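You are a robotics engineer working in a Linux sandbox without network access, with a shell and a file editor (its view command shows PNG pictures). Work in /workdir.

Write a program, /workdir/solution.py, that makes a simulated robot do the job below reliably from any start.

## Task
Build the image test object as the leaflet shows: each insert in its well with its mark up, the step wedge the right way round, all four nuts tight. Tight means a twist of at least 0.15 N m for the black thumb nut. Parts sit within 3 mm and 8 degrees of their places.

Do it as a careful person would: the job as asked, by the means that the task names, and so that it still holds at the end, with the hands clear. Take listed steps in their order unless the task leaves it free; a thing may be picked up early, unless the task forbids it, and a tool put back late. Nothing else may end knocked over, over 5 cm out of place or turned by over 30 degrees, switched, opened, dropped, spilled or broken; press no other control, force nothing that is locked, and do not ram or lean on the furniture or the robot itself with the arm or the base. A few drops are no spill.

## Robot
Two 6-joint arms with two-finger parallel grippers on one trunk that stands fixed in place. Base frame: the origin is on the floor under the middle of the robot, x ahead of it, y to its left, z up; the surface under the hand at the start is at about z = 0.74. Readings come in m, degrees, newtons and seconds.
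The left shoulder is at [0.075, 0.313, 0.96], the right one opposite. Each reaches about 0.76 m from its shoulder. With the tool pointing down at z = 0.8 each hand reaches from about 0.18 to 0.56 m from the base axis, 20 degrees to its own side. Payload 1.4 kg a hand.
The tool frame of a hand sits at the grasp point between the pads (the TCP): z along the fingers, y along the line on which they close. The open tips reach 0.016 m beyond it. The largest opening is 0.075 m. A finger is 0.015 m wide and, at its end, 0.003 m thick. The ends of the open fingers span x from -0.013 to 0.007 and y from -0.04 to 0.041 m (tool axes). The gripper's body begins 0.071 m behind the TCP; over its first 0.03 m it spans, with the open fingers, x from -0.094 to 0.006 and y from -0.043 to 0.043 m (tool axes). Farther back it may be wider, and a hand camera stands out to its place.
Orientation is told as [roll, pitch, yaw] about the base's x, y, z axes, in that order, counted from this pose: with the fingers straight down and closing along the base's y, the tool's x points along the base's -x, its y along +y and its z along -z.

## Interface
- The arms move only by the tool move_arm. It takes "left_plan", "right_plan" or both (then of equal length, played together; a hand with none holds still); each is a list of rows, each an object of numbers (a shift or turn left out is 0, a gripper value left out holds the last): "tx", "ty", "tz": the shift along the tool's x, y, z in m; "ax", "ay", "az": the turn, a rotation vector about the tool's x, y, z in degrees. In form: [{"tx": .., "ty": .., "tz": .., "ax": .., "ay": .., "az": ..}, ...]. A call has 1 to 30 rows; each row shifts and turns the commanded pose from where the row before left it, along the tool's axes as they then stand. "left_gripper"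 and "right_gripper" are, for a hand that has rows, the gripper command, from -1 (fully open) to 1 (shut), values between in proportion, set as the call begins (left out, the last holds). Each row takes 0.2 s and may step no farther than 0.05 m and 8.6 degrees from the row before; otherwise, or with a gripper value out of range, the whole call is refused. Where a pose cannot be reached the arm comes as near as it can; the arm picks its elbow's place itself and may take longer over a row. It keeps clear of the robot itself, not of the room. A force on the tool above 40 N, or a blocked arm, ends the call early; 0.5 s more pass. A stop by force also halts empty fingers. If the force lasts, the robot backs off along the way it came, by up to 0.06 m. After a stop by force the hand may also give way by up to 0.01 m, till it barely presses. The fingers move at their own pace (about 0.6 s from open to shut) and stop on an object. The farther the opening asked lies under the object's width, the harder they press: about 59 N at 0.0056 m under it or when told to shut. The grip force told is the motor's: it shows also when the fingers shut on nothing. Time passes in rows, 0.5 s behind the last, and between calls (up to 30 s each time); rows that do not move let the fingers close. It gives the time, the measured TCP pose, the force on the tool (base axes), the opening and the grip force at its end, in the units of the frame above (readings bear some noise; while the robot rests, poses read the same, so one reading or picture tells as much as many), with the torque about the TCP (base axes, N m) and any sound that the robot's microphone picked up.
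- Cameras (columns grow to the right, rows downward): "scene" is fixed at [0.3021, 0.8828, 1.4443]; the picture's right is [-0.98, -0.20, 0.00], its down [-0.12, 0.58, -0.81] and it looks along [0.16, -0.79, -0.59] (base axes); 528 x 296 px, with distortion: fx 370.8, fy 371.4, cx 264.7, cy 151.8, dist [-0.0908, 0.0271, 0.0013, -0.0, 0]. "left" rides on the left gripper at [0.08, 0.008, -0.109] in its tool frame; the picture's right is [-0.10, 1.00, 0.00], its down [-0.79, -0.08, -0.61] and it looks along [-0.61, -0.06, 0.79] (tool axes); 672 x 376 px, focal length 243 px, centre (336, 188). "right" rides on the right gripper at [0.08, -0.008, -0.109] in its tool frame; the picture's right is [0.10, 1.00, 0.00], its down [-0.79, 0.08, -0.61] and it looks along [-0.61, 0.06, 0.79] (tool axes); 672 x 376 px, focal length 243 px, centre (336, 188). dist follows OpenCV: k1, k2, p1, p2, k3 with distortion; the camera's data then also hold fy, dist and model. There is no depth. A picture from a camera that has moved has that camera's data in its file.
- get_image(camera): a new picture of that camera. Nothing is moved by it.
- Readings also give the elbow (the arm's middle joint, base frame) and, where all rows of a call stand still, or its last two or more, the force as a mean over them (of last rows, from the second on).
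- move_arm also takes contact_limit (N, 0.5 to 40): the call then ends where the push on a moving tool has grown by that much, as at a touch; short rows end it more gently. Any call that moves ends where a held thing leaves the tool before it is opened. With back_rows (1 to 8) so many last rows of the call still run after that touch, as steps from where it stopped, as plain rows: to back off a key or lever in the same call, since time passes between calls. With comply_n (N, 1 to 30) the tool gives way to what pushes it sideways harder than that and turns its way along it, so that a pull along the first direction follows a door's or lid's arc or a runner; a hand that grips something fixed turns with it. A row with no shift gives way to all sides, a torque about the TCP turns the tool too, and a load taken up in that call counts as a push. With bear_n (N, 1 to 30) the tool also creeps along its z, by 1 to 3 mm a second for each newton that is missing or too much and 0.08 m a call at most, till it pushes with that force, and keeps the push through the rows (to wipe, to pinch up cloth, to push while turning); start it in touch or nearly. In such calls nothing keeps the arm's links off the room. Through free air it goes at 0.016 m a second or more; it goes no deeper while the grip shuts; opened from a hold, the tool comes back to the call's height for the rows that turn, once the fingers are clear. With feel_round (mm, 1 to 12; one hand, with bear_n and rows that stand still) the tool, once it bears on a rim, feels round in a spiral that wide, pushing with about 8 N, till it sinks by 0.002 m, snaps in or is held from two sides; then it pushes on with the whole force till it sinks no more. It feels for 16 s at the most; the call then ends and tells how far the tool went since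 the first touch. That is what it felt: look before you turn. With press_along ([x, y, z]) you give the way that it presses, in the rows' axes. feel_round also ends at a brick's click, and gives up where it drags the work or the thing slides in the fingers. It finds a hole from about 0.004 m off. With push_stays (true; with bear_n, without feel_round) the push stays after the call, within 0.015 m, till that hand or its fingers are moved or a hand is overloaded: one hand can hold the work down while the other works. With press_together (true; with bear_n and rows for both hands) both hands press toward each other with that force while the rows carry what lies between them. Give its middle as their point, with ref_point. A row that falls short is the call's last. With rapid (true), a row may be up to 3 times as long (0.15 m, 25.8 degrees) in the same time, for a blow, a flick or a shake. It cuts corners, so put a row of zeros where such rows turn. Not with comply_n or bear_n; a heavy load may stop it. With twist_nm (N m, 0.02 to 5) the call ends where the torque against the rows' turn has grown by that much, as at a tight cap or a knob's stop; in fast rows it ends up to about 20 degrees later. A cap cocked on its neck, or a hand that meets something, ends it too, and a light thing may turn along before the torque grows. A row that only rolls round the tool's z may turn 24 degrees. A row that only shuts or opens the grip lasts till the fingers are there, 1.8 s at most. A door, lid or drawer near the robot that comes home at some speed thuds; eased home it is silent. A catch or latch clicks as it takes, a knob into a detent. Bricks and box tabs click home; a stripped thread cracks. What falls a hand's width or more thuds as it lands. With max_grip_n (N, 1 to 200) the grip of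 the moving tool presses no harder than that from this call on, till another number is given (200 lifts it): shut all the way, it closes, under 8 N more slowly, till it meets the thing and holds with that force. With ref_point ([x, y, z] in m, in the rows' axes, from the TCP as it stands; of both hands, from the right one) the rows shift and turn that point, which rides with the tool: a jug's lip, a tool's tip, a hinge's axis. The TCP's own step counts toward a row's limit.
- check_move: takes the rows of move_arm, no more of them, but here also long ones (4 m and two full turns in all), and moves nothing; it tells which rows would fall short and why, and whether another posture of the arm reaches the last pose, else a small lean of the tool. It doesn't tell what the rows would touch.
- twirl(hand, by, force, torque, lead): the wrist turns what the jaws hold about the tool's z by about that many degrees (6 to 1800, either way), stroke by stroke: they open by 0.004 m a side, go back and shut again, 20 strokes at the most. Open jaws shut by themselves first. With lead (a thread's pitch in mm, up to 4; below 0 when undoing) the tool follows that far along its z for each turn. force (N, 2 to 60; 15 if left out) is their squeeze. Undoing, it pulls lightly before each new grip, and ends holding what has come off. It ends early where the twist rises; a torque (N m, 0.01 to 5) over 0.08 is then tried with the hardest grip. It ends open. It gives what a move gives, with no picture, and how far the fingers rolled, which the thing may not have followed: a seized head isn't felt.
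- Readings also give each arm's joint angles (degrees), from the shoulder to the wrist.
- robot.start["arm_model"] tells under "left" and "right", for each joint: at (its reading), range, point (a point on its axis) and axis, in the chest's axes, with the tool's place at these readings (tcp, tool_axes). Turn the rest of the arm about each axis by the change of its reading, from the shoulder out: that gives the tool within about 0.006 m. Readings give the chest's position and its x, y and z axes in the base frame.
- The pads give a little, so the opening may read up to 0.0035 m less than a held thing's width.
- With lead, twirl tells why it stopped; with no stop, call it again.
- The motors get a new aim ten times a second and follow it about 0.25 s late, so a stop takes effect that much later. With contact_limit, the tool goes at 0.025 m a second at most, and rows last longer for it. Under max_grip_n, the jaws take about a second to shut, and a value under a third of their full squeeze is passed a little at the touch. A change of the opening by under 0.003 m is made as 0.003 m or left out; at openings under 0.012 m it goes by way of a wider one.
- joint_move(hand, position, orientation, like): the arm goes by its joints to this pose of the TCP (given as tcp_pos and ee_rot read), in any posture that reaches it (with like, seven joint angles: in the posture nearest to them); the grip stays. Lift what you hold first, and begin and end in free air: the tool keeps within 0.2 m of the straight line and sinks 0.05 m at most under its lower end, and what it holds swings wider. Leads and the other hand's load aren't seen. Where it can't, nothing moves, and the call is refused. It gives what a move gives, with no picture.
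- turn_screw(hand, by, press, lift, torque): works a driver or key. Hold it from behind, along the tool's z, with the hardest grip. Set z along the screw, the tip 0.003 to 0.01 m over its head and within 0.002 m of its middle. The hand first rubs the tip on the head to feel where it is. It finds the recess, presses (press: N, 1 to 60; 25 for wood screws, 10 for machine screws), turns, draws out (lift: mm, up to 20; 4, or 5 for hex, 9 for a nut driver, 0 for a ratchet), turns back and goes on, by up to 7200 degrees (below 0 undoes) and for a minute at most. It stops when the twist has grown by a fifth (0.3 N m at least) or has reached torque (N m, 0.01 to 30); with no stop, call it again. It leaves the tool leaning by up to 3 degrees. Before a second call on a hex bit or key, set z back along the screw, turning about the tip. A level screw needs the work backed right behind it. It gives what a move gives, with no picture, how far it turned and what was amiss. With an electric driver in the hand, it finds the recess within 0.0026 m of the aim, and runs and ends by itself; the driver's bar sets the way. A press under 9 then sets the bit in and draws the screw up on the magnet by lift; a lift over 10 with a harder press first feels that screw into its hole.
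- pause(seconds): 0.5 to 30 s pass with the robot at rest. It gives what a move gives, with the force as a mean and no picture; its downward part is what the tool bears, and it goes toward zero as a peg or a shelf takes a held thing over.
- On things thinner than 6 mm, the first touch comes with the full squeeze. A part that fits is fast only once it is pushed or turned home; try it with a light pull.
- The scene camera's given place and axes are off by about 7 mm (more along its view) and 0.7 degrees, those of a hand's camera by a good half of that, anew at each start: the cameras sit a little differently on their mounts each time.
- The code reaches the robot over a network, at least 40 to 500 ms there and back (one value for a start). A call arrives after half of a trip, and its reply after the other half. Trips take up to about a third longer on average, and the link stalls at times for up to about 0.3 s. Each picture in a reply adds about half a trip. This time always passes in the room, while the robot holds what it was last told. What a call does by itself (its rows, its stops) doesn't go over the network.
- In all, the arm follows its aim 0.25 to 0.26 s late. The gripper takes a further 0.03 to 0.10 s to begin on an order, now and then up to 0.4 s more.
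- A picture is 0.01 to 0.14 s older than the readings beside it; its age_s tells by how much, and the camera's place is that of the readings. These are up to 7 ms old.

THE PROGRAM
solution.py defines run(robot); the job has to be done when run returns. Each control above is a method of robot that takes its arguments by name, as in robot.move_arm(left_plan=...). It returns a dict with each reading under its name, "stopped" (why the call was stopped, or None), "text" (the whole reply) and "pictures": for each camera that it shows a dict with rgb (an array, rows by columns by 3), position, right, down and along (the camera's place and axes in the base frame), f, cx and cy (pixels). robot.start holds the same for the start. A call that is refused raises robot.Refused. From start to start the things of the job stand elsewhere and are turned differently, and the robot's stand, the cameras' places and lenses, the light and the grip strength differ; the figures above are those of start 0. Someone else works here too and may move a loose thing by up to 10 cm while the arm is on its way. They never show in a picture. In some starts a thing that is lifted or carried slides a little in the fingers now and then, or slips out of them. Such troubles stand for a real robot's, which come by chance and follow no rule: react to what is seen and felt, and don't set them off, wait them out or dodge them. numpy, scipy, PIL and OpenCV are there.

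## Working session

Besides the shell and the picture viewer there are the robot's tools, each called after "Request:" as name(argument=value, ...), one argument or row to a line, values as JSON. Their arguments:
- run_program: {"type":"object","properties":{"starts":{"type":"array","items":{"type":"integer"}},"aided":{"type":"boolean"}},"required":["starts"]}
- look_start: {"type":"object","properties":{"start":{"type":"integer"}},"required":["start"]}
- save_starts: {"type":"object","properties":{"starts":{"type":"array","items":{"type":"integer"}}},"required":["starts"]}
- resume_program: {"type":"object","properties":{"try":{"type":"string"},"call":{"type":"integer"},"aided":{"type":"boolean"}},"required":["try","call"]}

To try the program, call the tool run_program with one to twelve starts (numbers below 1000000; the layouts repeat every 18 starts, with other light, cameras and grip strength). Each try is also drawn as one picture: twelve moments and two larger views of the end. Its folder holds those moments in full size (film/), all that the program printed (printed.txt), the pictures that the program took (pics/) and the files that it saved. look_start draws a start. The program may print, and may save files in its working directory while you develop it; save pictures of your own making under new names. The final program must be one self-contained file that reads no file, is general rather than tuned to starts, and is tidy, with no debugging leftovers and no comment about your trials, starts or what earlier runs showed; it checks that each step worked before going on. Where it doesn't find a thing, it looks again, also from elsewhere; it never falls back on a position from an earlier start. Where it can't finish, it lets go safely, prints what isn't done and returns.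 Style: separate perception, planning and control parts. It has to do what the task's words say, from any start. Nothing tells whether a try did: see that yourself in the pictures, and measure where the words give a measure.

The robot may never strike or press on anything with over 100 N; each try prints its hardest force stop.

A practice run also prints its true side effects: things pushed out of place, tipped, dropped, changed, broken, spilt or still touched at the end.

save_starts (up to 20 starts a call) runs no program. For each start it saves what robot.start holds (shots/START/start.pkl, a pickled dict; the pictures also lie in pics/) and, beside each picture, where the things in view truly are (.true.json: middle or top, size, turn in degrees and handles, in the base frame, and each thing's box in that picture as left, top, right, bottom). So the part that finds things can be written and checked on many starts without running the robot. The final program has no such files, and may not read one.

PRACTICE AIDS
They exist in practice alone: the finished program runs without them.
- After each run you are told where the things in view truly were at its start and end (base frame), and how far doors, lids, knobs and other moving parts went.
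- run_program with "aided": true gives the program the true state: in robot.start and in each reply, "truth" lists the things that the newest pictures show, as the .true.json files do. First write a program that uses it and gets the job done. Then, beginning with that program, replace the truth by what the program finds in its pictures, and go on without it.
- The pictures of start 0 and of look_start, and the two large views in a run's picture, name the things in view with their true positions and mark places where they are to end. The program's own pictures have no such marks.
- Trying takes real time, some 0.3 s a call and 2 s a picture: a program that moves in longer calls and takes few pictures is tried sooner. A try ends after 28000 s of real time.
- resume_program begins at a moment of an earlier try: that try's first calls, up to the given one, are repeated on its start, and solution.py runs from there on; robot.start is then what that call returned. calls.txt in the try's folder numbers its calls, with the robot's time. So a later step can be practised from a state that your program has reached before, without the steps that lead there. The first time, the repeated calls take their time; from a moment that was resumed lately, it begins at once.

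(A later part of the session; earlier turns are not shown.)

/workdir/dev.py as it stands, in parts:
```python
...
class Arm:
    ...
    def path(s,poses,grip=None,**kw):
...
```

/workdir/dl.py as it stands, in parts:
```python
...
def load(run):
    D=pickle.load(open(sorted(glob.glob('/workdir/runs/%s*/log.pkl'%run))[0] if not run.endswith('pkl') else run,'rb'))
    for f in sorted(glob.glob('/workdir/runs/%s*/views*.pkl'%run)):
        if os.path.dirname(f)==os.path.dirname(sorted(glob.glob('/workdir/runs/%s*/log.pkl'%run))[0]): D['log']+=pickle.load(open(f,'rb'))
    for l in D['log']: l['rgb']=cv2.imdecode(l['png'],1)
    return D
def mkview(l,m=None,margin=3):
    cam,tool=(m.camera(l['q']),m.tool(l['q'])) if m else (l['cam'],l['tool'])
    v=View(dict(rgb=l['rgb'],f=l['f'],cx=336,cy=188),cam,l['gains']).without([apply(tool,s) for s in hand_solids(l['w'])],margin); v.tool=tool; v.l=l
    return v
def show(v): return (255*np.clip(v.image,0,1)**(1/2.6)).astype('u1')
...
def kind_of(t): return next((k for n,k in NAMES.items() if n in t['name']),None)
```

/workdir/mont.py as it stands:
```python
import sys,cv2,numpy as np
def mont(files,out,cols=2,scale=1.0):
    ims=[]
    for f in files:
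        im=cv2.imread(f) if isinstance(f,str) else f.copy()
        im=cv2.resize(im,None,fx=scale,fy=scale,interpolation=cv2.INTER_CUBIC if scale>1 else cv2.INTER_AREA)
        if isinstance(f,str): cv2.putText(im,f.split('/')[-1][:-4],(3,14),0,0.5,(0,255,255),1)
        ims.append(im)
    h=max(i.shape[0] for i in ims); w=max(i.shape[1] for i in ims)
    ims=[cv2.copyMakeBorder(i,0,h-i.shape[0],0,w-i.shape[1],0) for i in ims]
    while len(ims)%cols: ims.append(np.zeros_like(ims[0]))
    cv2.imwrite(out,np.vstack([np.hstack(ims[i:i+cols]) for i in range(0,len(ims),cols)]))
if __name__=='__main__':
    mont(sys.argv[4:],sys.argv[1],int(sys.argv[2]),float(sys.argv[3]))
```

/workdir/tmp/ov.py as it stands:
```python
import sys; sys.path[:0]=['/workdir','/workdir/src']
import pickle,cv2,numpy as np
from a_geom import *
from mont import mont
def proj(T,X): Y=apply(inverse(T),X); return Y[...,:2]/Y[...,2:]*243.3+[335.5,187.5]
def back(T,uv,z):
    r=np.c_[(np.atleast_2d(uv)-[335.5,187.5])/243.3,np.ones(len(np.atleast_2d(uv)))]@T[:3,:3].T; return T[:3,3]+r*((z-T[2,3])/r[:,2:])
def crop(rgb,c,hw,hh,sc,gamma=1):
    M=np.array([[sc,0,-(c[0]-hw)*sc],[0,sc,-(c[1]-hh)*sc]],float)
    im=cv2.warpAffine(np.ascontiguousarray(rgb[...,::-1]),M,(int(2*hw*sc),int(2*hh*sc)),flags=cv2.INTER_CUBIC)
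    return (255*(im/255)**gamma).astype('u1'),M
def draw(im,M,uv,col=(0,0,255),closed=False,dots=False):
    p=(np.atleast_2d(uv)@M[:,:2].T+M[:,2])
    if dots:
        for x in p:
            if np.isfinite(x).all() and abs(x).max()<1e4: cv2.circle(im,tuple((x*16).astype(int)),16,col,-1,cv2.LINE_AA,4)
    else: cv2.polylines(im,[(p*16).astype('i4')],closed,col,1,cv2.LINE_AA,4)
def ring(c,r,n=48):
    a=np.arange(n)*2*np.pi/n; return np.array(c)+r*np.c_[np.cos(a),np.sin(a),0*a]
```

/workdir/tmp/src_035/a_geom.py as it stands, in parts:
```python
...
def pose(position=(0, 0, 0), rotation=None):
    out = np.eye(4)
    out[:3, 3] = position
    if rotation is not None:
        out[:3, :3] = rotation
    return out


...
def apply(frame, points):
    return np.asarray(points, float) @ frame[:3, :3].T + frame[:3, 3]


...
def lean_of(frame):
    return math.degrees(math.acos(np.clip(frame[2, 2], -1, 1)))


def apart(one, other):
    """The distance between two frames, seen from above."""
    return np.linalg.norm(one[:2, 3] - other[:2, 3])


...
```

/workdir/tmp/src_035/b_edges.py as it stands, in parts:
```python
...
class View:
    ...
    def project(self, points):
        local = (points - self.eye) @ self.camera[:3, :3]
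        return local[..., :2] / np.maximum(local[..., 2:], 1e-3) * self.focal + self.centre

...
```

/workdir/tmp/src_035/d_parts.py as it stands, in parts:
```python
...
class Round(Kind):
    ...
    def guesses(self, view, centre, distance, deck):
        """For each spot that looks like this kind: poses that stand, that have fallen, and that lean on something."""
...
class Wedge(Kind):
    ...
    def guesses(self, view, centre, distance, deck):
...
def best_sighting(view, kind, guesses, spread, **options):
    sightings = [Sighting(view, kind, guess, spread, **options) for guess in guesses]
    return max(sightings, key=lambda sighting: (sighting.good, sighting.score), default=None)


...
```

```bash
cd /workdir && cat r lg sl; cat tmp/q7.py; cat devlog.py; cat tmp/ed.py; ls tmp | tr '\n' ' '; ls runs/037_start16 | head -20
```

```text
#!/bin/sh
cd /workdir; python3 -c "import sys; sys.path[:0]=['/workdir','/workdir/src']; sys.argv=sys.argv[1:]; exec(open('tmp/'+sys.argv[0]+'.py').read())" "$@"
#!/bin/sh
# lg RUN [grep-pattern]: compact dev log
for f in /workdir/runs/$1*/dev.txt; do echo "== $f"; grep -v "tour<\|release\|<let_go\|Trace\|File\|\^\^\|~~" $f | grep -E "${2:-.}" | sed 's/<fill//; s/  */ /g; s/\[ /[/g; s/ \]/]/g; s/ insert//' | cut -c1-${3:-150}; done
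#!/bin/sh
# sl RUN from to [width]: slice of the dev log
awk -F'[[ ]' -v a=$2 -v b=$3 '$2>=a && $2<=b' /workdir/runs/$1/dev.txt | sed 's/<fill//; s/  */ /g; s/\[ /[/g; s/ \]/]/g; s/ insert//; s/ [0-9]*s\]/]/' | grep -v "release\|<let_go\|torque grew" | cut -c1-${4:-130}
from dl import *
# q7 cols scale RUN:call,call ... whole pictures
ims=[]
for a in sys.argv[3:]:
    r,cs=a.split(':'); D=load(r)
    for c in cs.split(','):
        l=next(l for l in D['log'] if l['call']==int(c)); im=cv2.resize(l['rgb'][:290,110:560],None,fx=float(sys.argv[2]),fy=float(sys.argv[2])).copy(); cv2.putText(im,r[9:]+':'+c,(3,14),0,.5,(255,255,0)); ims.append(im)
mont(ims,'tmp/m.png',int(sys.argv[1]),1)
"""Development-only logging and checkpoints."""
import pickle, time, sys, os, cv2, numpy as np
from i_job import *
import i_job
np.set_printoptions(precision=1,suppress=True,linewidth=200)
LOG=[]; MOVES=[]; CALLS=[0]; LAST={}; MM=np.array([1e3]*3+[1]*3); TXT=open('dev.txt','a',buffering=1)
NAMES={'fibre':BLUE,'speck':YELLOW,'mass':GREEN,'spacer':SPACER,'nut':NUT,'plug':PLUG,'wedge':WEDGE,'cover':COVER}
def kind_of(t): return next((k for n,k in NAMES.items() if n in t['name']),None)
def note(*a): print('[%d %.0fs]'%(CALLS[0],LAST.get('clock',0)),*a,file=TXT)
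class Spy:
    def __init__(s,r): s.r=r; s.start=r.start; s.Refused=r.Refused
    def __getattr__(s,n):
        f=getattr(s.r,n)
        def g(**k):
            CALLS[0]+=1; d=f(**k); LAST[n]=d
            if 'clock' in d: LAST['clock']=d['clock']
            if n!='get_image': MOVES.append(dict(call=CALLS[0],n=n,tag=tag(4,5),k={a:(len(b) if 'plan' in a else b) for a,b in k.items()},d={a:b for a,b in d.items() if a not in('pictures','truth')}))
            if d.get('stopped'): note('STOPPED',d['stopped'])
            if 'heard' in d.get('text','').lower() or 'sound' in d.get('text','').lower(): note('SOUND',[l for l in d['text'].splitlines() if 'heard' in l.lower() or 'sound' in l.lower()])
            return d
        return g
def tag(skip,n=2):
    f=sys._getframe(1); out=[]
    while f:
        if f.f_code.co_filename.endswith(('i_job.py','h_arm.py')): out.append(f.f_code.co_name)
        f=f.f_back
    return '<'.join(out[:n])
def wrap_method(cls,name,after,before=None):
    old=getattr(cls,name)
    def new(s,*a,**k):
        b=before(s,*a,**k) if before else None
        r=old(s,*a,**k); after(s,r,b,*a,**k); return r
    setattr(cls,name,new)
def after_look(s,v,b,*a):
    d=LAST['get_image']; v.index=len(LOG)
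    LOG.append(dict(tag=tag(1),h=s.hand,q=s.joints,w=s.width,png=cv2.imencode('.png',d['pictures'][s.hand]['rgb'])[1],f=v.focal,cam=v.camera,tool=s.tool,gains=s.gains,errors=s.model.errors,truth=d.get('truth'),call=CALLS[0],clock=LAST.get('clock'),held=s.held and s.held.kind.name,grip=s.grip,plate=JOB[0].bench.plate,filled=[JOB[0].bench.seats.index(x) for x in JOB[0].bench.filled]))
wrap_method(Arm,'look',after_look)
JOB=[None]
def truth_plate():
    for t in LAST['get_image'].get('truth') or []:
        if 'insert plate' in t['name']: LAST['tp']=flat_pose(*t['centre'][:2],PLATE_TOP,t['yaw'])
    return LAST.get('tp')
def after_track(s,f,b,v,*a):
    tp=truth_plate(); LOG[-1]['fit']=f and f.pose
    note(' plate',tag(1),f and 'n%d q%.2f'%(f.support,f.quality),f and b is not None and 'd'+str(difference(f.pose,b)*MM),f and tp is not None and 'err'+str(difference(f.pose,tp)*MM) or '')
wrap_method(Bench,'track_plate',after_track,lambda s,*a:s.plate)
def after_confirm(s,ok,b,v,p):
    T=[t for t in LAST['get_image'].get('truth') or [] if kind_of(t) is p.kind]
    note(' confirm',p.kind.name,ok,'d',difference(p.pose,b)*MM,'err',min([(p.pose[:3,3]-t['centre'])*1e3 for t in T],key=np.linalg.norm,default=None))
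wrap_method(Bench,'confirm',after_confirm,lambda s,v,p:p.pose)
BS=[None]
import h_arm,e_bench
def bs(*a,**k): BS[0]=best_sighting(*a,**k); return BS[0]
h_arm.best_sighting=bs; e_bench.best_sighting=bs
def sg(): return 'q%.2f c%.2f s%.2f'%(BS[0].quality,BS[0].colour,BS[0].share)
class Sg(Sighting):
    def __init__(s,*a,**k):
        Sighting.__init__(s,*a,**k)
        if BS[0] is None or s.score>BS[0].score: BS[0]=s
h_arm.Sighting=Sg
def before_held(s,v): BS[0]=None; return s.grip
def after_held(s,r,b,v): LOG[-1]['grip2']=s.grip; note(' held',sg(),'d',difference(s.grip,b)*MM)
wrap_method(Arm,'find_held',after_held,before_held)
def after_height(s,h,b,v,seat):
    y='' if h is None or not seat.kind.symmetry else 'yaw %.1f'%wrap(yaw_of(h),seat.kind.symmetry); h=None if h is None else h[2,3]
    tp=truth_plate(); e=''
    T=[t for t in LAST['get_image'].get('truth') or [] if kind_of(t) is seat.kind]
    if T and tp is not None:
        e=min([difference(inverse(tp)@flat_pose(*t['centre'],t['yaw']),seat.frame)*MM for t in T],key=lambda d:np.linalg.norm(d[:3])); e[5]=wrap(e[5],seat.kind.symmetry or 1e-3); e=e[[0,1,2,5]]
    note(' height',h and '%.1f'%(h*1e3),y,sg(),'true',e)
wrap_method(Bench,'lodging',after_height)
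def after_play(s,r,b,path,*a,**k):
    t=tag(1,3); FR.append(dict(t=t,h=s.hand,path=np.array([b[1]]+path),lags=b[0],q=s.joints,k=k,load=s.held and s.held.kind.weight))
    if 'look_at' in t or 'park' in t: return
    if ('screw' in t or 'press<put' in t) and s.held and s.held.kind is NUT and os.path.exists('/workdir/tmp/drift'): drift(s)
    note('  move',t,len(path),'miss',difference(s.tool,s.model.tool(path[-1]))*MM,'w%.1f'%(s.width*1e3),'z%.1f'%(s.tool[2,3]*1e3))
FR=[]
def drift(arm):
    arm.look(); tp=truth_plate(); T=LAST['get_image'].get('truth') or []; ch=['  .']*6
    for t in T:
        for i,s in enumerate(leaflet()[:6]):
            if kind_of(t) is s.kind and np.linalg.norm(apply(inverse(tp),t['centre'])-s.frame[:3,3])<.005: ch[i]='%3d'%round(wrap(t['yaw']-yaw_of(tp),s.kind.symmetry))
    note('  drift',*ch,'plate',tp[:2,3]*1e3,round(yaw_of(tp)),'F',arm.reply[arm.hand+'_contact_force'])
wrap_method(Arm,'play',after_play,lambda s,*a,**k:(s.lags.copy(),s.joints))
wrap_method(Arm,'close',lambda s,r,b,*a:note('  close w%.1f'%(s.width*1e3),s.reply[s.hand+'_gripper_force']))
def contact(s,arm,seat,tool,*a): note('  CONTACT',seat.kind.name,'%.1f'%((arm.tool[2,3]-tool(seat.depth)[2,3])*1e3),'off',(arm.tool-tool())[:2,3]*1e3)
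wrap_method(Job,'sink',lambda s,r,b,arm,seat,tool:note('  SUNK',r,(arm.tool-tool())[:3,3]*1e3),contact)
wrap_method(Job,'search',lambda s,r,b,k,n:note('searched',k.name,[(p.pose[:3,3]*100,round(lean_of(p.pose)),round(p.evidence,1)) for p in s.bench.likeliest(k)]))
i_job.print=lambda *a:note('PRINT',*a)
wrap_method(Job,'pull_tight',lambda s,r,b,arm,f:note('TIGHT strokes',sum('twist_nm' in m['k'] for m in MOVES)))
wrap_method(Job,'screw',lambda s,r,b,*a:note('THREADED',r),contact)
wrap_method(Job,'tour',lambda s,r,b,arm:note('tour',arm.hand,len(r),'misfit %.2f'%arm.model.misfit,arm.model.errors/arm.model.SPREADS))
def cg(*a):
    c=(choose_grasp if len(a)==5 else choose_righting)(*a); note('grasp',round(lean_of(a[2].pose)),a[2].kind.name,a[2].pose[:3,3]*100,c and ('RL'[c[0].side>0],round(180-lean_of(c[1])),c[2] is not None and c[2][:2,3]*100)); return c
i_job.choose_grasp=cg; i_job.choose_righting=cg
class P(pickle.Pickler):
    def persistent_id(s,o):
        if isinstance(o,Kind) and o in KINDS: return 'K%d'%KINDS.index(o)
        if isinstance(o,Spy): return 'R'
class U(pickle.Unpickler):
    def persistent_load(s,i): return s.robot if i=='R' else KINDS[int(i[1:])]
def checkpoint(job,k):
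    keep={p:p.views for p in job.bench.parts}
    for p in keep: p.views=[]
    with open('ck%02d.pkl'%k,'wb') as f: P(f).dump((job,CALLS[0]))
    for p in keep: p.views=keep[p]
    note('CHECKPOINT',k,'call',CALLS[0],'cpu %.0f'%time.process_time())
def restore(path,robot):
    u=U(open(path,'rb')); u.robot=robot; job,CALLS[0]=u.load(); b=job.bench; n=[b.seats.index(x) for x in b.filled]; b.seats=leaflet(); b.filled=[b.seats[i] for i in n]; job.done=list(b.filled)
    for a in job.arms.values():
        a.adrift=True; m=a.model
        if not hasattr(m,'known'): m.known=[(s,levelled(m.camera(t[-1][0])@t[-1][1],PLATE_TOP)) for t in m.tours for s in t]
    job.berth=getattr(job,'berth',b.plate if n else None)
    for p in b.parts: p.doubts=getattr(p,'doubts',0); p.seat=None
    if max([p.evidence for p in b.parts],default=0)>20:
        for p in b.parts: p.evidence/=50
        for k in KINDS:
            for p in [p for p in b.parts if p.kind is k and p not in b.likeliest(k)]: p.doubt()
    return job
C_OLD=[0]
def save(**k):
    pickle.dump(dict(log=[],moves=MOVES,fr=FR,**k),open('log.pkl','wb'))
    for i in range(0,len(LOG),60): pickle.dump(LOG[i:i+60],open('views%02d.pkl'%(i//60),'wb'))

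def final(job):
    """true errors of all seats, from the newest truth of each"""
    out=[]
    for cam in ('scene',): LAST['get_image']=job.active.robot.get_image(camera=cam)
    note('DONE',len(job.done))

# ---- chaos: practice drops and plate moves
CH={'drops':set(),'move':None,'step':0,'rng':None}
def chaos_plan(robot,C):
    rng=CH['rng']=np.random.default_rng(int(robot.start['pictures']['scene']['f']*1e4)+C.get('seed',0))
    CH['drops']={int(rng.choice(g)) for g in C['drops']}
    CH['move']=int(rng.choice(C['moves'])) if C.get('moves') else None
    note('CHAOS plan',CH['drops'],CH['move'])
_play=Arm.play
def chaos_play(s,path,*a,**k):
    if s.held and CH['step'] in CH['drops'] and len(path)>7 and tag(1,1)=='travel':
        CH['drops'].discard(CH['step']); cut=int(CH['rng'].integers(2,len(path)-2)); name=s.held.kind.name
        rows=s.rows(s.commands(path[:cut+2],0.,False)[0],1); s.send(rows[:cut],None); held,s.held=s.held,None
        s.send(rows[cut:],s.width+0.006); note('CHAOS drop',name,s.tool[:3,3]*100); s.close(); s.held=held
        raise Setback('chaos drop')
    return _play(s,path,*a,**k)
Arm.play=chaos_play
def chaos_step(job,k):
    CH['step']=k; b=job.bench; rng=CH['rng']
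    if k!=CH['move']: return
    p0=b.plate; start=np.r_[p0[:2,3],yaw_of(p0)]
    for _ in range(60):
        goal=start+np.r_[(rng.uniform(.05,.1)*heading(rng.uniform(0,360)))[:2],rng.uniform(-20,20)]
        pl=[start+(goal-start)*s for s in eased(9)]
        if goal[0]<.255 or b.room(carried(np.array(pl),PLATE_RIM)).min()<.008: continue
        c=choose_haul(b,job.arms,pl)
        if c and len(c[3])>=len(pl)-3: break
    else: return
    arm=job.use(job.arms[c[0]]); job.haul(arm,*c[1:]); note('CHAOS moved',difference(b.plate,p0)*MM,c[1].name); b.plate=p0
def sub(f,a,b,n=1):
    p='/workdir/'+(f if '.' in f else [x for x in __import__('glob').glob('/workdir/src/%s_*.py'%f)][0][9:]); s=open(p).read()
    assert s.count(a)>=1,('NOT FOUND',f,a[:70]); assert n==0 or s.count(a)==n,('COUNT',s.count(a),a[:70]); open(p,'w').write(s.replace(a,b))
def between(f,a,b,new):
    p='/workdir/'+(f if '.' in f else [x for x in __import__('glob').glob('/workdir/src/%s_*.py'%f)][0][9:]); s=open(p).read()
    assert s.count(a)==1,('COUNT',s.count(a),a); i=s.index(a); j=s.index(b,i+len(a)) if b else len(s); open(p,'w').write(s[:i]+new+s[j:])
__pycache__ a1.py a10.py a11.py a12.py a13.py a14.py a15.py a16.py a17.py a18.py a19.py a2.py a20.py a3.py a4.py a5.py a6.py a7.py a8.py a9.py an.py an2.py an3.py b1.py b2.py b3.py b4.py b5.py b6.py ba.py c1.py cal.pkl cal2.pkl cal3.pkl cfg.json ck.py dev_solution.py e1.py e10.py e11.py e12.py e13.py e14.py e15.py e16.py e17.py e18.py e19.py e2.py e20.py e3.py e4.py e5.py e6.py e7.py ed.py f1.py fit1.py fit3.pkl h1.py h2.py h3.py h4.py h_arm_old.py l1.py l2.py lf.py lf2.py lf3.py m.png m2.png mk.py n1.py n2.py n3.py n4.py n5.py n6.py n7.py o1 o1.txt o2 o2.txt ov.py p1.py p2.py p3.py p4.py p5.py p6.py q1.py q2.py q3.py q4.py q5.py q6.py q7.py rect.py s0_left.png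 s0_right.png s0_scene.png s1.txt s2.txt scenes_a.png scenes_b.png search.py solution_032.py src_029 src_030 src_031 src_035 src_old survey_exp.py synth.py t1.py t2.py t3.py t4.py t5.py t6.py t7.py t8.py tips.py u1.py u2.py v1.py v2.py v3.py views.pkl w1.py w2.py x1.py x2.py x3.py y1.py y2.py z1.py calls.txt
ck01.pkl
ck02.pkl
ck03.pkl
ck04.pkl
ck05.pkl
ck06.pkl
ck07.pkl
ck08.pkl
ck09.pkl
ck10.pkl
ck11.pkl
ck12.pkl
dev.txt
film
film.png
log.pkl
pics
printed.txt
solution.py
```

```bash
cd /workdir && cat dl.py tmp/dev_solution.py; cat tmp/q3.py; cat tmp/l1.py; grep -n "searched\|PRINT\|grasp.*spacer" runs/037_start16/dev.txt | sed 's/  */ /g' | cut -c1-220 | head -40
```

```text
"""dev: load logs"""
import sys,pickle,glob,time; sys.path[:0]=['/workdir','/workdir/src','/workdir/tmp']
from ov import crop,draw,ring,mont
import importlib,os
for f in sorted(os.listdir('/workdir/src')):
    if f.endswith('.py'): globals().update({k:v for k,v in vars(importlib.import_module(f[:-3])).items() if not k.startswith('__')})
np.set_printoptions(precision=2,suppress=True,linewidth=200)
MM=np.array([1e3]*3+[1]*3)
def load(run):
    D=pickle.load(open(sorted(glob.glob('/workdir/runs/%s*/log.pkl'%run))[0] if not run.endswith('pkl') else run,'rb'))
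    for f in sorted(glob.glob('/workdir/runs/%s*/views*.pkl'%run)):
        if os.path.dirname(f)==os.path.dirname(sorted(glob.glob('/workdir/runs/%s*/log.pkl'%run))[0]): D['log']+=pickle.load(open(f,'rb'))
    for l in D['log']: l['rgb']=cv2.imdecode(l['png'],1)
    return D
def mkview(l,m=None,margin=3):
    cam,tool=(m.camera(l['q']),m.tool(l['q'])) if m else (l['cam'],l['tool'])
    v=View(dict(rgb=l['rgb'],f=l['f'],cx=336,cy=188),cam,l['gains']).without([apply(tool,s) for s in hand_solids(l['w'])],margin); v.tool=tool; v.l=l
    return v
def show(v): return (255*np.clip(v.image,0,1)**(1/2.6)).astype('u1')
NAMES={'fibre':BLUE,'speck':YELLOW,'mass':GREEN,'spacer':SPACER,'nut':NUT,'plug':PLUG,'wedge':WEDGE,'cover':COVER}
def kind_of(t): return next((k for n,k in NAMES.items() if n in t['name']),None)
import sys, glob, json, traceback; sys.path[:0]=['/workdir','/workdir/src']
import devlog
from devlog import *
def run(robot):
    C=json.load(open('/workdir/tmp/cfg.json')); robot=Spy(robot); first=0
    if C.get('run'):
        first=C['ck']; job=restore(glob.glob('/workdir/runs/%s*/ck%02d.pkl'%(C['run'],first))[0],robot)
    else: job=Job(robot)
    JOB[0]=job
    if 'drops' in C: chaos_plan(robot,C)
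    try:
        if C.get('script'): exec(open('/workdir/tmp/'+C['script']+'.py').read(),dict(globals(),job=job,robot=robot)); return
        for k,step in list(enumerate(job.steps()))[first:C.get('stop',99)]:
            chaos_step(job,k); step(); checkpoint(job,k+1)
    except Exception as e:
        note(traceback.format_exc()); print('FAILED',repr(e))
    finally:
        if not C.get('stop') and not C.get('script'): job.withdraw(); final(job)
        save(start=robot.start)
from dl import *
import multiprocessing as mp, collections
cv2.setNumThreads(1)
def work(run):
    D=load(run); out=[]; rng=np.random.default_rng(0); off=[]
    def tp(l):
        for t in l['truth'] or []:
            if 'insert plate' in t['name']: return flat_pose(*t['centre'][:2],PLATE_TOP,t['yaw'])
    L=[l for l in D['log'] if l['call']>70 and tp(l) is not None and 'fit' in l]
    off=np.median([difference(l['fit'],tp(l)) for l in L if l['fit'] is not None],0)
    for l in L[::int(sys.argv[1])]:
        v=mkview(l); true=nudged(tp(l),off)
        if l['held'] and l['held']!='cover': k=next(k for k in KINDS if k.name==l['held']); v=v.without([apply(l['tool']@l.get('grip2',l['grip']),k.corners)],2)
        b=Bench(); b.filled=[b.seats[i] for i in l['filled']]
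        ref=fit_plate(v,b.filled,[levelled(true,PLATE_TOP)],[0.006]*3+[1.0]*3,50)
        if ref: true=ref.pose
        b.plate=nudged(true,np.r_[rng.uniform(.02,.1)*heading(rng.uniform(0,360)),0,0,rng.uniform(-30,30)])
        t=time.time(); f=b.track_plate(v); t=time.time()-t
        res='lost' if f is None else 'ok' if plate_shift(f.pose,true)<(.004 if ref else .009) else 'rough' if plate_shift(levelled(f.pose,.76),levelled(true,.76))<.015 else 'WRONG'
        out.append((run,l['call'],'cover' if 14 in l['filled'] or l['held']=='cover' else 'open',l['tag'].split('<')[0],res,t,f and (f.support,round(f.quality,2)),ref and (ref.support,round(ref.quality,2)),f and difference(f.pose,true)*MM))
    return out
with mp.Pool(4) as p: R=sum(p.map(work,['033_start23','033_start24']+['036_start%d'%i for i in (7,8,10,11,12)]),[])
for k,n in sorted(collections.Counter(r[2:5] for r in R).items()): print(k,n)
print('time',np.mean([r[5] for r in R]))
for r in [r for r in R if r[4]=='WRONG'][:14]: print(r[0][4:],r[1],r[2],*r[6:8],np.round(r[8]))
from dl import *
# l1 RUN...: lodging estimates at inspect views against the truth
R={}
for run in sys.argv[1:]:
  D=load(run)
  for l in D['log']:
    if not l['tag'].startswith(('inspect','measure')) or l.get('fit') is None: continue
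    b=Bench(); b.filled=[b.seats[i] for i in l['filled']]; b.plate=l['plate']; v=mkview(l); s=b.filled[-1] if b.filled else None
    tp=[t for t in l['truth'] if 'insert plate' in t['name']]
    if s is None or not tp or not b.track_plate(v): continue
    tp=flat_pose(*tp[0]['centre'][:2],PLATE_TOP,tp[0]['yaw']); T=[t for t in l['truth'] if kind_of(t) is s.kind and np.linalg.norm(apply(inverse(tp),t['centre'])-s.frame[:3,3])<.015]
    h=b.lodging(v,s)
    if h is None: print(run,l['call'],s.kind.name,'none',len(T)); continue
    if not T: R.setdefault(s.kind.name+'?',[]).append((h[2,3]*1e3,0,s.flaw(h))); continue
    dz=T[0]['centre'][2]-PLATE_TOP-s.frame[2,3]; dy=wrap(yaw_of(h)-T[0]['yaw']+yaw_of(tp),s.kind.symmetry or 1e-3)
    R.setdefault(s.kind.name,[]).append(((h[2,3]-dz)*1e3,dy,s.flaw(h)))
    if s.flaw(h)>.8: print(run,l['call'],s.kind.name,'flaw %.2f'%s.flaw(h),'dz true %.1f est %.1f'%(dz*1e3,h[2,3]*1e3),'dyaw %.1f'%dy)
for n,v in R.items(): v=np.array(v); print(n,len(v),v.mean(0),v.std(0),abs(v).max(0))
15:[50 70s] searched blue insert [(array([64.8, 23.3, 75.8]), 0, np.float64(4.0)), (array([59.4, 36.4, 75.8]), 0, np.float64(2.8)), (array([54.2, 29.7, 75.9]), 0, np.float64(2.0))]
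16:[50 70s] searched yellow insert [(array([54.5, 22.4, 75.8]), 0, np.float64(3.5)), (array([59.4, 29.8, 75.9]), 0, np.float64(2.9)), (array([64.5, 36.4, 75.9]), 0, np.float64(2.5))]
17:[50 70s] searched green insert [(array([59.5, 23.2, 75.8]), 0, np.float64(5.0)), (array([64.6, 29.9, 75.9]), 0, np.float64(2.3)), (array([54.1, 36.3, 75.9]), 0, np.float64(1.7))]
18:[50 70s] searched red plug [(array([ 31.6, -31.5, 75.2]), 0, np.float64(0.7))]
19:[50 70s] searched cover [(array([ 53.6, -17.6, 75.2]), 0, np.float64(4.7))]
20:[50 70s] searched step wedge [(array([43.9, 25.8, 75.6]), 0, np.float64(4.5))]
21:[50 70s] searched nut [(array([ 47.3, -27.4, 75.1]), 0, np.float64(3.2)), (array([ 63.7, -28.5, 75.2]), 0, np.float64(2.4)), (array([ 58.5, -28.5, 75.2]), 0, np.float64(2.2)), (array([ 53.3, -28.5, 75.2]), 0, np.float
22:[50 70s] searched spacer [(array([49.2, 23. , 75.3]), 0, np.float64(5.2)), (array([49. , 29.6, 75.3]), 0, np.float64(1.7)), (array([44.1, 36.1, 75.3]), 0, np.float64(0.9)), (array([49.8, 36.4, 75.3]), 0, np.float64(0.
101:[115 207s] PRINT Trying again: the yellow insert is not where it was.
105:[120 215s] searched yellow insert [(array([59.2, 29.1, 75.8]), 0, np.float64(3.6)), (array([64.3, 35.7, 75.8]), 0, np.float64(3.3)), (array([56.7, 20.7, 75.7]), 0, np.float64(0.7))]
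228:[208 387s] grasp 179 spacer [49.1 22.5 75.2] ('L', 152, array([40., 16.]))
237:[217 411s] grasp 90 spacer [40.1 15.9 74.8] ('L', 100, array([32. , 19.2]))
247:[227 432s] grasp 90 spacer [32. 19.2 74.9] ('L', 62, array([36.8, 14.4]))
256:[236 453s] grasp 0 spacer [36.9 14.3 75. ] ('L', 0, False)
274:[249 475s] grasp 153 spacer [49.4 29.4 74.8] ('L', 158, array([38.4, 19.2]))
277:[251 482s] grasp 174 spacer [48.8 28.9 75.1] ('L', 158, array([38.4, 19.2]))
286:[261 509s] grasp 90 spacer [38.5 19.2 74.9] ('L', 90, array([32. , 22.4]))
296:[271 532s] grasp 90 spacer [31.8 22.4 74.6] ('L', 62, array([36.8, 20.8]))
299:[273 535s] grasp 92 spacer [31.9 22.5 74.3] ('L', 120, array([36.8, 20.8]))
308:[282 555s] grasp 180 spacer [37.1 20.8 75. ] ('L', 152, array([38.4, 16. ]))
309:[282 555s] PRINT Trying again: the left arm does not reach there.
312:[285 561s] searched spacer [(array([37.1, 20.8, 75. ]), 180, np.float64(5.3)), (array([44.1, 36.1, 75.3]), 0, np.float64(0.9)), (array([49.8, 36.4, 75.3]), 0, np.float64(0.5))]
313:[285 561s] grasp 180 spacer [37.1 20.8 75. ] ('L', 152, array([38.4, 16. ]))
314:[285 561s] PRINT Trying again: the left arm does not reach there.
316:[287 565s] searched spacer [(array([37.1, 20.8, 75. ]), 180, np.float64(5.3)), (array([44.1, 36.1, 75.3]), 0, np.float64(0.9)), (array([49.8, 36.4, 75.3]), 0, np.float64(0.5))]
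317:[287 565s] grasp 180 spacer [37.1 20.8 75. ] ('L', 152, array([38.4, 16. ]))
318:[287 565s] PRINT Trying again: the left arm does not reach there.
320:[289 569s] searched spacer [(array([37.1, 20.8, 75. ]), 180, np.float64(5.3)), (array([44.1, 36.1, 75.3]), 0, np.float64(0.9)), (array([49.8, 36.4, 75.3]), 0, np.float64(0.5))]
321:[289 569s] grasp 180 spacer [37.1 20.8 75. ] ('L', 152, array([38.4, 16. ]))
322:[289 569s] PRINT Trying again: the left arm does not reach there.
324:[291 573s] searched spacer [(array([37.1, 20.8, 75. ]), 180, np.float64(5.3)), (array([44.1, 36.1, 75.3]), 0, np.float64(0.9)), (array([49.8, 36.4, 75.3]), 0, np.float64(0.5))]
325:[291 573s] grasp 180 spacer [37.1 20.8 75. ] ('L', 152, array([38.4, 16. ]))
326:[291 573s] PRINT Trying again: the left arm does not reach there.
328:[293 577s] searched spacer [(array([37.1, 20.8, 75. ]), 180, np.float64(5.3)), (array([44.1, 36.1, 75.3]), 0, np.float64(0.9)), (array([49.8, 36.4, 75.3]), 0, np.float64(0.5))]
329:[293 577s] grasp 180 spacer [37.1 20.8 75. ] ('L', 152, array([38.4, 16. ]))
330:[293 577s] PRINT Trying again: the left arm does not reach there.
332:[295 581s] searched spacer [(array([37.1, 20.8, 75. ]), 180, np.float64(5.3)), (array([44.1, 36.1, 75.3]), 0, np.float64(0.9)), (array([49.8, 36.4, 75.3]), 0, np.float64(0.5))]
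333:[295 581s] grasp 180 spacer [37.1 20.8 75. ] ('L', 152, array([38.4, 16. ]))
334:[295 581s] PRINT Trying again: the left arm does not reach there.
336:[297 585s] searched spacer [(array([37.1, 20.8, 75. ]), 180, np.float64(5.3)), (array([44.1, 36.1, 75.3]), 0, np.float64(0.9)), (array([49.8, 36.4, 75.3]), 0, np.float64(0.5))]
```

```bash
cd /workdir && ls runs | tr '\n' ' '; echo; grep -c "^.*grasp [1-9]" runs/0[23]*/dev.txt | grep -v ":0"; cat > tmp/g1.py <<'E'
from dl import *
D=load('037_start16')
for l in D['log']:
    if l['call'] in range(215,222):
        print(l['call'],l['tag'],[t for t in l['truth'] if 'spacer' in t['name']][:1])
E
./r g1 | cut -c1-400 | head -3
```

```text
002_start1 003_start0 004_start0 005_start3 006_start3 007_start3 008_start3 009_start3 010_start3 011_start3 012_start3 013_start3 014_start12 014_start4 014_start5 014_start7 015_start0 016_start0 016_start9 017_start0 018_start0 019_start0 020_start0 021_start0 022_start0 023_start0 024_start0 025_start0 026_start0 027_start0 028_start0 029_start0 030_start1 030_start2 030_start3 030_start4 031_start2 031_start3 032_start23 032_start24 033_start23 033_start24 034_start23 035_start23 036_start10 036_start11 036_start12 036_start7 036_start8 036_start9 037_start13 037_start14 037_start15 037_start16 037_start17 037_start9 
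runs/030_start1/dev.txt:1
runs/030_start2/dev.txt:13
runs/030_start4/dev.txt:4
runs/033_start24/dev.txt:3
runs/036_start12/dev.txt:1
runs/037_start13/dev.txt:5
runs/037_start14/dev.txt:3
runs/037_start15/dev.txt:8
runs/037_start16/dev.txt:24
runs/037_start9/dev.txt:3
219 take<fill [{'name': 'white spacer', 'centre': [0.496, 0.349, 0.753], 'size': [0.016, 0.016, 0.018], 'yaw': -89.0, 'tilt': 0, 'foot_top_z': [0.744, 0.762]}]
```

```bash
cd /workdir && cat > tmp/g2.py <<'E'
from dl import *
import multiprocessing as mp
cv2.setNumThreads(1)
SP=[[0.006, 0.006, 0.002, 0.3, 0.3, 6], [0.006, 0.006, 0.002, 0.3, 0.3, 20], [0.006] * 3 + [15, 15, 20]]
def work(run):
    D=load(run); out=[]; rng=np.random.default_rng(0)
    for l in D['log']:
        if l['call']<50 or l['held'] or not l['truth'] or not l['tag'].startswith(('take','look_at')): continue
        v=None
        for t in l['truth']:
            k=kind_of(t)
            if not isinstance(k,Round) or t['foot_top_z'][0]>.748: continue
            c=np.array(t['centre']); r=np.linalg.norm(c-l['cam'][:3,3])
            if r>.3 or (t['tilt']<10 and rng.random()>(.3 if k in(SPACER,NUT,PLUG) else .06)): continue
            v=v or mkview(l)
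            for groups in k.guesses(v,c,.04,None):
                if apart(groups[0][0],pose(c))>.025: continue
                b=[best_sighting(v,k,g,s) for g,s in zip(groups,SP)]
                out.append((run,l['call'],k.name,t['tilt'],r,[(x.good,x.quality,x.score,x.colour,lean_of(x.pose),apply(x.pose,k.corners)[:,2].min()) for x in b])); break
    return out
runs=[os.path.basename(d) for d in sorted(glob.glob('/workdir/runs/03[03467]_*')+glob.glob('/workdir/runs/031_*'))]
with mp.Pool(2) as p: R=sum(p.map(work,runs,1),[])
pickle.dump(R,open('tmp/g2.pkl','wb')); print(len(R))
E
time ./r g2 2>&1 | tail -3
```

```text
    raise self._value
IndexError: list index out of range
real	0m37.006s
user	1m9.923s
sys	0m0.665s
```

```bash
cd /workdir && ls runs/03[013467]_*/log.pkl | wc -l; ls -d runs/03[013467]_* | wc -l; sed -i "s/^runs=.*/runs=[d.split('\/')[3] for d in sorted(glob.glob('\/workdir\/runs\/03[013467]_*\/log.pkl'))]/" tmp/g2.py; time ./r g2 2>&1 | tail -3
cat > tmp/g3.py <<'E'
from dl import *
R=pickle.load(open('tmp/g2.pkl','rb'))
import collections
print(collections.Counter((r[2][:6],r[3]>10) for r in R))
def f(b): return '%d q%.2f s%3.0f l%3.0f z%.0f'%(b[0],b[1],b[2],b[4],(b[5]-.74)*1e3)
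for r in R:
    s,fa,le=r[5]
    qs=(0,.7,.8 if r[2] in('nut','spacer') else .68); best=None
    for b,q in zip(r[5],qs):
        if b[0] and b[1]>q and (not best or b[2]>best[2]): best=b
        if best and best[1]>.85: break
    if r[3]>10 or (best and best is not s): print(r[0][:3]+r[0][9:],r[1],r[2][:4],r[3],'%.2f'%r[4],'|',f(s),'|',f(fa),'|',f(le))
E
./r g3 > tmp/o1.txt; wc -l tmp/o1.txt; head -1 tmp/o1.txt;  awk '$4<10' tmp/o1.txt | awk '!($3=="spac" && $16+0>170)' | shuf -n 36 --random-source=tmp/g2.pkl
```

```text
16
21
187
36 tmp/o1.txt
Counter({('spacer', False): 96, ('green ', False): 38, ('yellow', False): 20, ('red pl', False): 14, ('blue i', False): 9, ('spacer', True): 6, ('blue i', True): 2, ('nut', False): 2})
0369 80 spac 0 0.16 | 1 q0.81 s 58 l  0 z3 | 0 q0.31 s -2 l 90 z4 | 1 q0.88 s 62 l158 z-2
0301 112 yell 0 0.22 | 1 q0.71 s 19 l  0 z5 | 1 q0.79 s 22 l180 z4 | 1 q0.75 s 32 l147 z-7
0369 50 gree 0 0.28 | 1 q0.83 s 48 l  0 z5 | 0 q0.53 s 13 l 90 z5 | 1 q0.86 s 50 l  1 z7
03610 243 spac 0 0.16 | 1 q0.84 s 61 l  0 z4 | 0 q0.50 s 21 l 90 z1 | 1 q0.88 s 66 l179 z5
03714 234 spac 0 0.16 | 1 q0.83 s 60 l  0 z4 | 1 q0.63 s 36 l 90 z2 | 1 q0.85 s 63 l  1 z6
03714 221 spac 0 0.16 | 1 q0.82 s 59 l  0 z5 | 0 q0.34 s  1 l 90 z4 | 1 q0.95 s 69 l166 z2
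0369 52 yell 0 0.27 | 1 q0.81 s 49 l  0 z5 | 0 q0.71 s 19 l180 z5 | 1 q0.83 s 52 l  2 z5
03713 125 spac 0 0.21 | 1 q0.84 s 62 l  0 z4 | 0 q0.39 s  5 l 90 z3 | 1 q0.84 s 62 l179 z4
0301 50 spac 0 0.22 | 1 q0.84 s 61 l  0 z4 | 0 q0.42 s 11 l 90 z4 | 1 q0.95 s 70 l158 z-4
03611 63 red  0 0.27 | 0 q0.23 s -2 l  0 z-0 | 0 q0.44 s  4 l 90 z0 | 1 q0.77 s 19 l172 z-1
03612 172 spac 0 0.15 | 1 q0.79 s 55 l  0 z5 | 0 q0.41 s  9 l 90 z4 | 1 q0.84 s 59 l155 z-3
0367 50 yell 0 0.29 | 1 q0.84 s 24 l  0 z4 | 1 q0.75 s 15 l 90 z6 | 1 q0.85 s 25 l  1 z7
0367 217 spac 0 0.18 | 1 q0.84 s 58 l  0 z3 | 0 q0.38 s  6 l 90 z1 | 1 q0.87 s 61 l180 z2
0368 113 spac 0 0.20 | 1 q0.77 s 54 l  0 z3 | 0 q0.33 s -1 l 90 z4 | 1 q0.81 s 58 l179 z0
0301 74 yell 0 0.19 | 0 q0.85 s 21 l  0 z5 | 0 q0.82 s 20 l180 z4 | 1 q0.69 s 17 l151 z-5
03610 102 yell 0 0.19 | 1 q0.84 s 52 l  0 z6 | 0 q0.84 s 26 l180 z6 | 1 q0.88 s 57 l  2 z5
Counter({('spacer', False): 96, ('green ', False): 38, ('yellow', False): 20, ('red pl', False): 14, ('blue i', False): 9, ('spacer', True): 6, ('blue i', True): 2, ('nut', False): 2})
03610 189 spac 0 0.17 | 1 q0.83 s 60 l  0 z4 | 0 q0.42 s  8 l 90 z3 | 1 q0.86 s 61 l 23 z-1
03713 236 spac 0 0.19 | 1 q0.80 s 57 l  0 z4 | 0 q0.42 s 11 l 90 z5 | 1 q0.96 s 72 l 22 z-0
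03324 211 spac 0 0.17 | 1 q0.85 s 60 l  0 z4 | 0 q0.39 s  5 l 90 z4 | 1 q0.96 s 71 l  2 z4
0301 193 spac 0 0.16 | 1 q0.78 s 54 l  0 z5 | 0 q0.40 s  5 l 90 z4 | 1 q0.93 s 67 l 19 z-0
03715 75 yell 0 0.18 | 1 q0.79 s 47 l  0 z5 | 0 q0.78 s 19 l180 z6 | 1 q0.79 s 47 l  1 z7
03714 248 spac 0 0.15 | 1 q0.83 s 60 l  0 z5 | 0 q0.36 s  3 l 90 z2 | 1 q0.84 s 61 l179 z5
03717 189 spac 0 0.16 | 1 q0.83 s 60 l  0 z4 | 0 q0.40 s  5 l 90 z3 | 1 q0.85 s 63 l180 z4
03716 210 spac 0 0.18 | 1 q0.80 s 56 l  0 z3 | 0 q0.43 s  8 l 90 z4 | 1 q0.93 s 66 l174 z2
03717 207 spac 0 0.17 | 1 q0.79 s 55 l  0 z2 | 0 q0.51 s 22 l 90 z4 | 1 q0.84 s 62 l179 z2
03714 275 spac 0 0.16 | 1 q0.78 s 54 l  0 z5 | 0 q0.46 s 15 l 90 z3 | 1 q0.85 s 63 l179 z4
0379 436 nut 0 0.14 | 1 q0.68 s 23 l  0 z-1 | 0 q0.33 s  0 l180 z0 | 1 q0.85 s 31 l174 z2
real	0m37.494s
user	1m10.951s
sys	0m0.578s
```

```bash
cd /workdir && awk '$4>=10' tmp/o1.txt; grep -h "grasp [1-9]" runs/03[67]_start{9,12,13,14,15}/dev.txt | sed 's/  */ /g' | cut -c1-100
```

```text
0301 110 blue 90 0.21 | 0 q0.23 s -1 l  0 z4 | 1 q0.93 s 59 l 90 z4 | 1 q0.94 s 60 l 90 z4
0301 112 blue 90 0.18 | 0 q0.18 s -0 l  0 z4 | 1 q0.81 s 45 l 90 z5 | 1 q0.82 s 49 l 87 z4
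03713 279 spac 90 0.17 | 0 q0.48 s 18 l  0 z-0 | 1 q0.88 s 47 l 90 z-1 | 1 q0.93 s 52 l 82 z-4
03716 219 spac 90 0.17 | 0 q0.38 s  6 l  0 z-0 | 1 q0.61 s 34 l 90 z-3 | 1 q0.62 s 25 l111 z-4
03716 229 spac 90 0.18 | 0 q0.38 s  6 l  0 z-1 | 1 q0.79 s 40 l 90 z-3 | 1 q0.90 s 49 l 92 z-6
03716 263 spac 90 0.18 | 0 q0.41 s  9 l  0 z-1 | 1 q0.71 s 46 l 90 z-3 | 1 q0.65 s 38 l 73 z-1
03716 273 spac 90 0.17 | 0 q0.33 s -1 l  0 z-1 | 1 q0.78 s 38 l 90 z-2 | 1 q0.76 s 37 l 88 z-5
03716 275 spac 90 0.17 | 0 q0.32 s -1 l  0 z-0 | 1 q0.78 s 38 l 90 z-2 | 1 q0.81 s 41 l103 z-9
[443 896s] grasp 173 nut [25.7 16.7 75.3] ('L', 153, array([36.8, 28.8]))
[445 903s] grasp 173 nut [25.5 16.8 75.2] ('L', 146, array([36.8, 28.8]))
[454 923s] grasp 90 nut [36.8 28.8 75.3] ('L', 62, array([36.8, 28.8]))
[145 346s] grasp 3 yellow insert [66.2 40.4 76. ] ('L', 40, False)
[236 502s] grasp 23 spacer [47.9 23.6 75.2] ('L', 10, False)
[238 509s] grasp 1 spacer [47.7 24. 75.2] ('L', 10, False)
[252 541s] grasp 157 spacer [44.4 36.2 75.1] ('L', 165, array([35.2, 41.6]))
[254 549s] grasp 178 spacer [44.2 35.9 75.2] ('L', 154, array([38.4, 41.6]))
[277 605s] grasp 90 spacer [38.5 41.7 74.8] ('L', 62, array([36.8, 46.4]))
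[286 592s] grasp 1 cover [ 56.3 -28.7 75.3] ('R', 0, False)
[310 639s] grasp 3 nut [ 50.8 -38. 76.1] ('R', 0, False)
[444 938s] grasp 3 nut [ 60.4 -38.4 76.2] ('R', 0, False)
[315 616s] grasp 164 nut [ 48.7 -39.1 75.8] ('R', 143, array([ 35.2, -49.6]))
[317 624s] grasp 176 nut [ 48.7 -39.4 75.8] ('R', 148, array([ 36.8, -51.2]))
[458 929s] grasp 90 nut [ 37. -51.2 75.5] ('R', 90, array([ 36.8, -40. ]))
[461 934s] grasp 164 nut [ 38.5 -52.1 75.5] ('R', 141, array([ 36.8, -51.2]))
[588 1238s] grasp 169 nut [ 38.6 -52.1 75.7] ('R', 149, array([ 36.8, -51.2]))
[602 1267s] grasp 175 nut [ 38.5 -52.3 75.6] ('R', 147, array([ 36.8, -51.2]))
[612 1288s] grasp 90 nut [ 37.1 -51.4 75.5] ('R', 130, array([ 36.8, -41.6]))
[614 1290s] grasp 2 nut [ 38.2 -52.2 75.2] ('R', 0, False)
```

```bash
cd /workdir && ./sl 037_start9 428 490 120 | grep -v "move\|plate" ; cat tmp/z1.py tmp/ov.py
```

```text
[428] close w23.1 27.5
[433] grasp 0 nut [32.1 14.5 74.7] ('L', 0, False)
[436] confirm nut False d [0. 0. 0. 0. 0. 0.] err [62.5 -16.9 0.3]
[436] PRINT Trying again: the nut is not where it was.
[443] searched nut [(array([64.8, -32.2, 75.2]), 0, np.float64(2.2)), (array([25.7, 16.7, 75.3]), 173, np.float64(0.8))]
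[443] grasp 173 nut [25.7 16.7 75.3] ('L', 153, array([36.8, 28.8]))
[445] confirm nut True d [-2.2 0.7 -1.3 -10.8 -7.3 -0.6] err [-4.3 5.8 4.6]
[445] grasp 173 nut [25.5 16.8 75.2] ('L', 146, array([36.8, 28.8]))
[447] confirm nut True d [0.5 0.5 -0.7 0.6 0.1 0.1] err [-3.8 6.3 3.9]
[449] close w22.8 27.1
[454] grasp 90 nut [36.8 28.8 75.3] ('L', 62, array([36.8, 28.8]))
[456] confirm nut True d [20.5 2.7 -6.5 -4.6 -90. 4.6] err [-263.2 612.9 -4.6]
[456] grasp 0 nut [38.9 29.1 74.6] ('L', 0, False)
[458] confirm nut True d [0.1 -0.8 0.5 0. -0. 0.] err [-263. 612.1 -4.1]
[460] close w22.1 25.3
[462] held q0.72 c0.99 s0.53 d [0.1 0.2 -0.3 0. -0.5 -0.]
[464] CONTACT nut 1.9 off [0.3 0.8]
[466] THREADED False
[469] held q0.53 c0.99 s0.62 d [1.8 -0.4 3.7 -0.1 -0. -0.]
[471] CONTACT nut -2.1 off [1.1 2.8]
[475] THREADED True
[483] close w22.1 22.6
[486] close w22.8 21.8
[489] close w23.1 22.6
from dl import *
# z1 RUN hw,hh,sc call:x,y ... crops round pixel of tool pad
D=load(sys.argv[1]); hw,hh,sc=map(float,sys.argv[2].split(',')); ims=[]
for c in sys.argv[3:]:
    l=next(l for l in D['log'] if l['call']==int(c)); v=mkview(l)
    im,M=crop(show(v),v.project(apply(l['tool'],(0,0,.02))),hw,hh,sc); cv2.putText(im,c,(3,14),0,.5,(255,255,0)); ims.append(im)
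mont(ims,'tmp/m.png',max(1,int(1500//(2*hw*sc))),1)
import sys; sys.path[:0]=['/workdir','/workdir/src']
import pickle,cv2,numpy as np
from a_geom import *
from mont import mont
def proj(T,X): Y=apply(inverse(T),X); return Y[...,:2]/Y[...,2:]*243.3+[335.5,187.5]
def back(T,uv,z):
    r=np.c_[(np.atleast_2d(uv)-[335.5,187.5])/243.3,np.ones(len(np.atleast_2d(uv)))]@T[:3,:3].T; return T[:3,3]+r*((z-T[2,3])/r[:,2:])
def crop(rgb,c,hw,hh,sc,gamma=1):
    M=np.array([[sc,0,-(c[0]-hw)*sc],[0,sc,-(c[1]-hh)*sc]],float)
    im=cv2.warpAffine(np.ascontiguousarray(rgb[...,::-1]),M,(int(2*hw*sc),int(2*hh*sc)),flags=cv2.INTER_CUBIC)
    return (255*(im/255)**gamma).astype('u1'),M
def draw(im,M,uv,col=(0,0,255),closed=False,dots=False):
    p=(np.atleast_2d(uv)@M[:,:2].T+M[:,2])
    if dots:
        for x in p:
            if np.isfinite(x).all() and abs(x).max()<1e4: cv2.circle(im,tuple((x*16).astype(int)),16,col,-1,cv2.LINE_AA,4)
    else: cv2.polylines(im,[(p*16).astype('i4')],closed,col,1,cv2.LINE_AA,4)
def ring(c,r,n=48):
    a=np.arange(n)*2*np.pi/n; return np.array(c)+r*np.c_[np.cos(a),np.sin(a),0*a]
```

```bash
cd /workdir && cat > tmp/g4.py <<'E'
from dl import *
ims=[]
for run,items in (('037_start9',[(436,(.257,.167)),(445,(.257,.167)),(447,(.257,.167)),(456,(.389,.291)),(458,(.389,.291))]),('037_start15',[(317,(.487,-.393)),(461,(.385,-.521)),(602,(.385,-.523)),(614,(.382,-.522)),(616,(.382,-.522))])):
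    D=load(run)
    for c,p in items:
        l=min(D['log'],key=lambda l:abs(l['call']-c)); v=mkview(l)
        print(run,l['call'],[(t['name'],t['centre'],t['tilt'],t['size']) for t in l['truth'] if 'nut' in t['name'] and np.linalg.norm(np.array(t['centre'][:2])-p)<.05])
        im,M=crop(show(v),v.project(np.array([*p,.75])),36,36,4,.6); cv2.putText(im,str(l['call']),(3,14),0,.5,(255,255,0)); ims.append(im)
mont(ims,'tmp/m.png',5,1)
E
./r g4
```

```text
037_start9 436 [('black thumb nut', [0.259, 0.162, 0.747], 0, [0.024, 0.024, 0.014])]
037_start9 445 [('black thumb nut', [0.259, 0.162, 0.747], 0, [0.024, 0.024, 0.014])]
037_start9 447 [('black thumb nut', [0.259, 0.162, 0.747], 0, [0.024, 0.024, 0.014])]
037_start9 456 []
037_start9 458 []
037_start15 317 []
037_start15 461 []
037_start15 602 []
037_start15 614 []
037_start15 616 []
```

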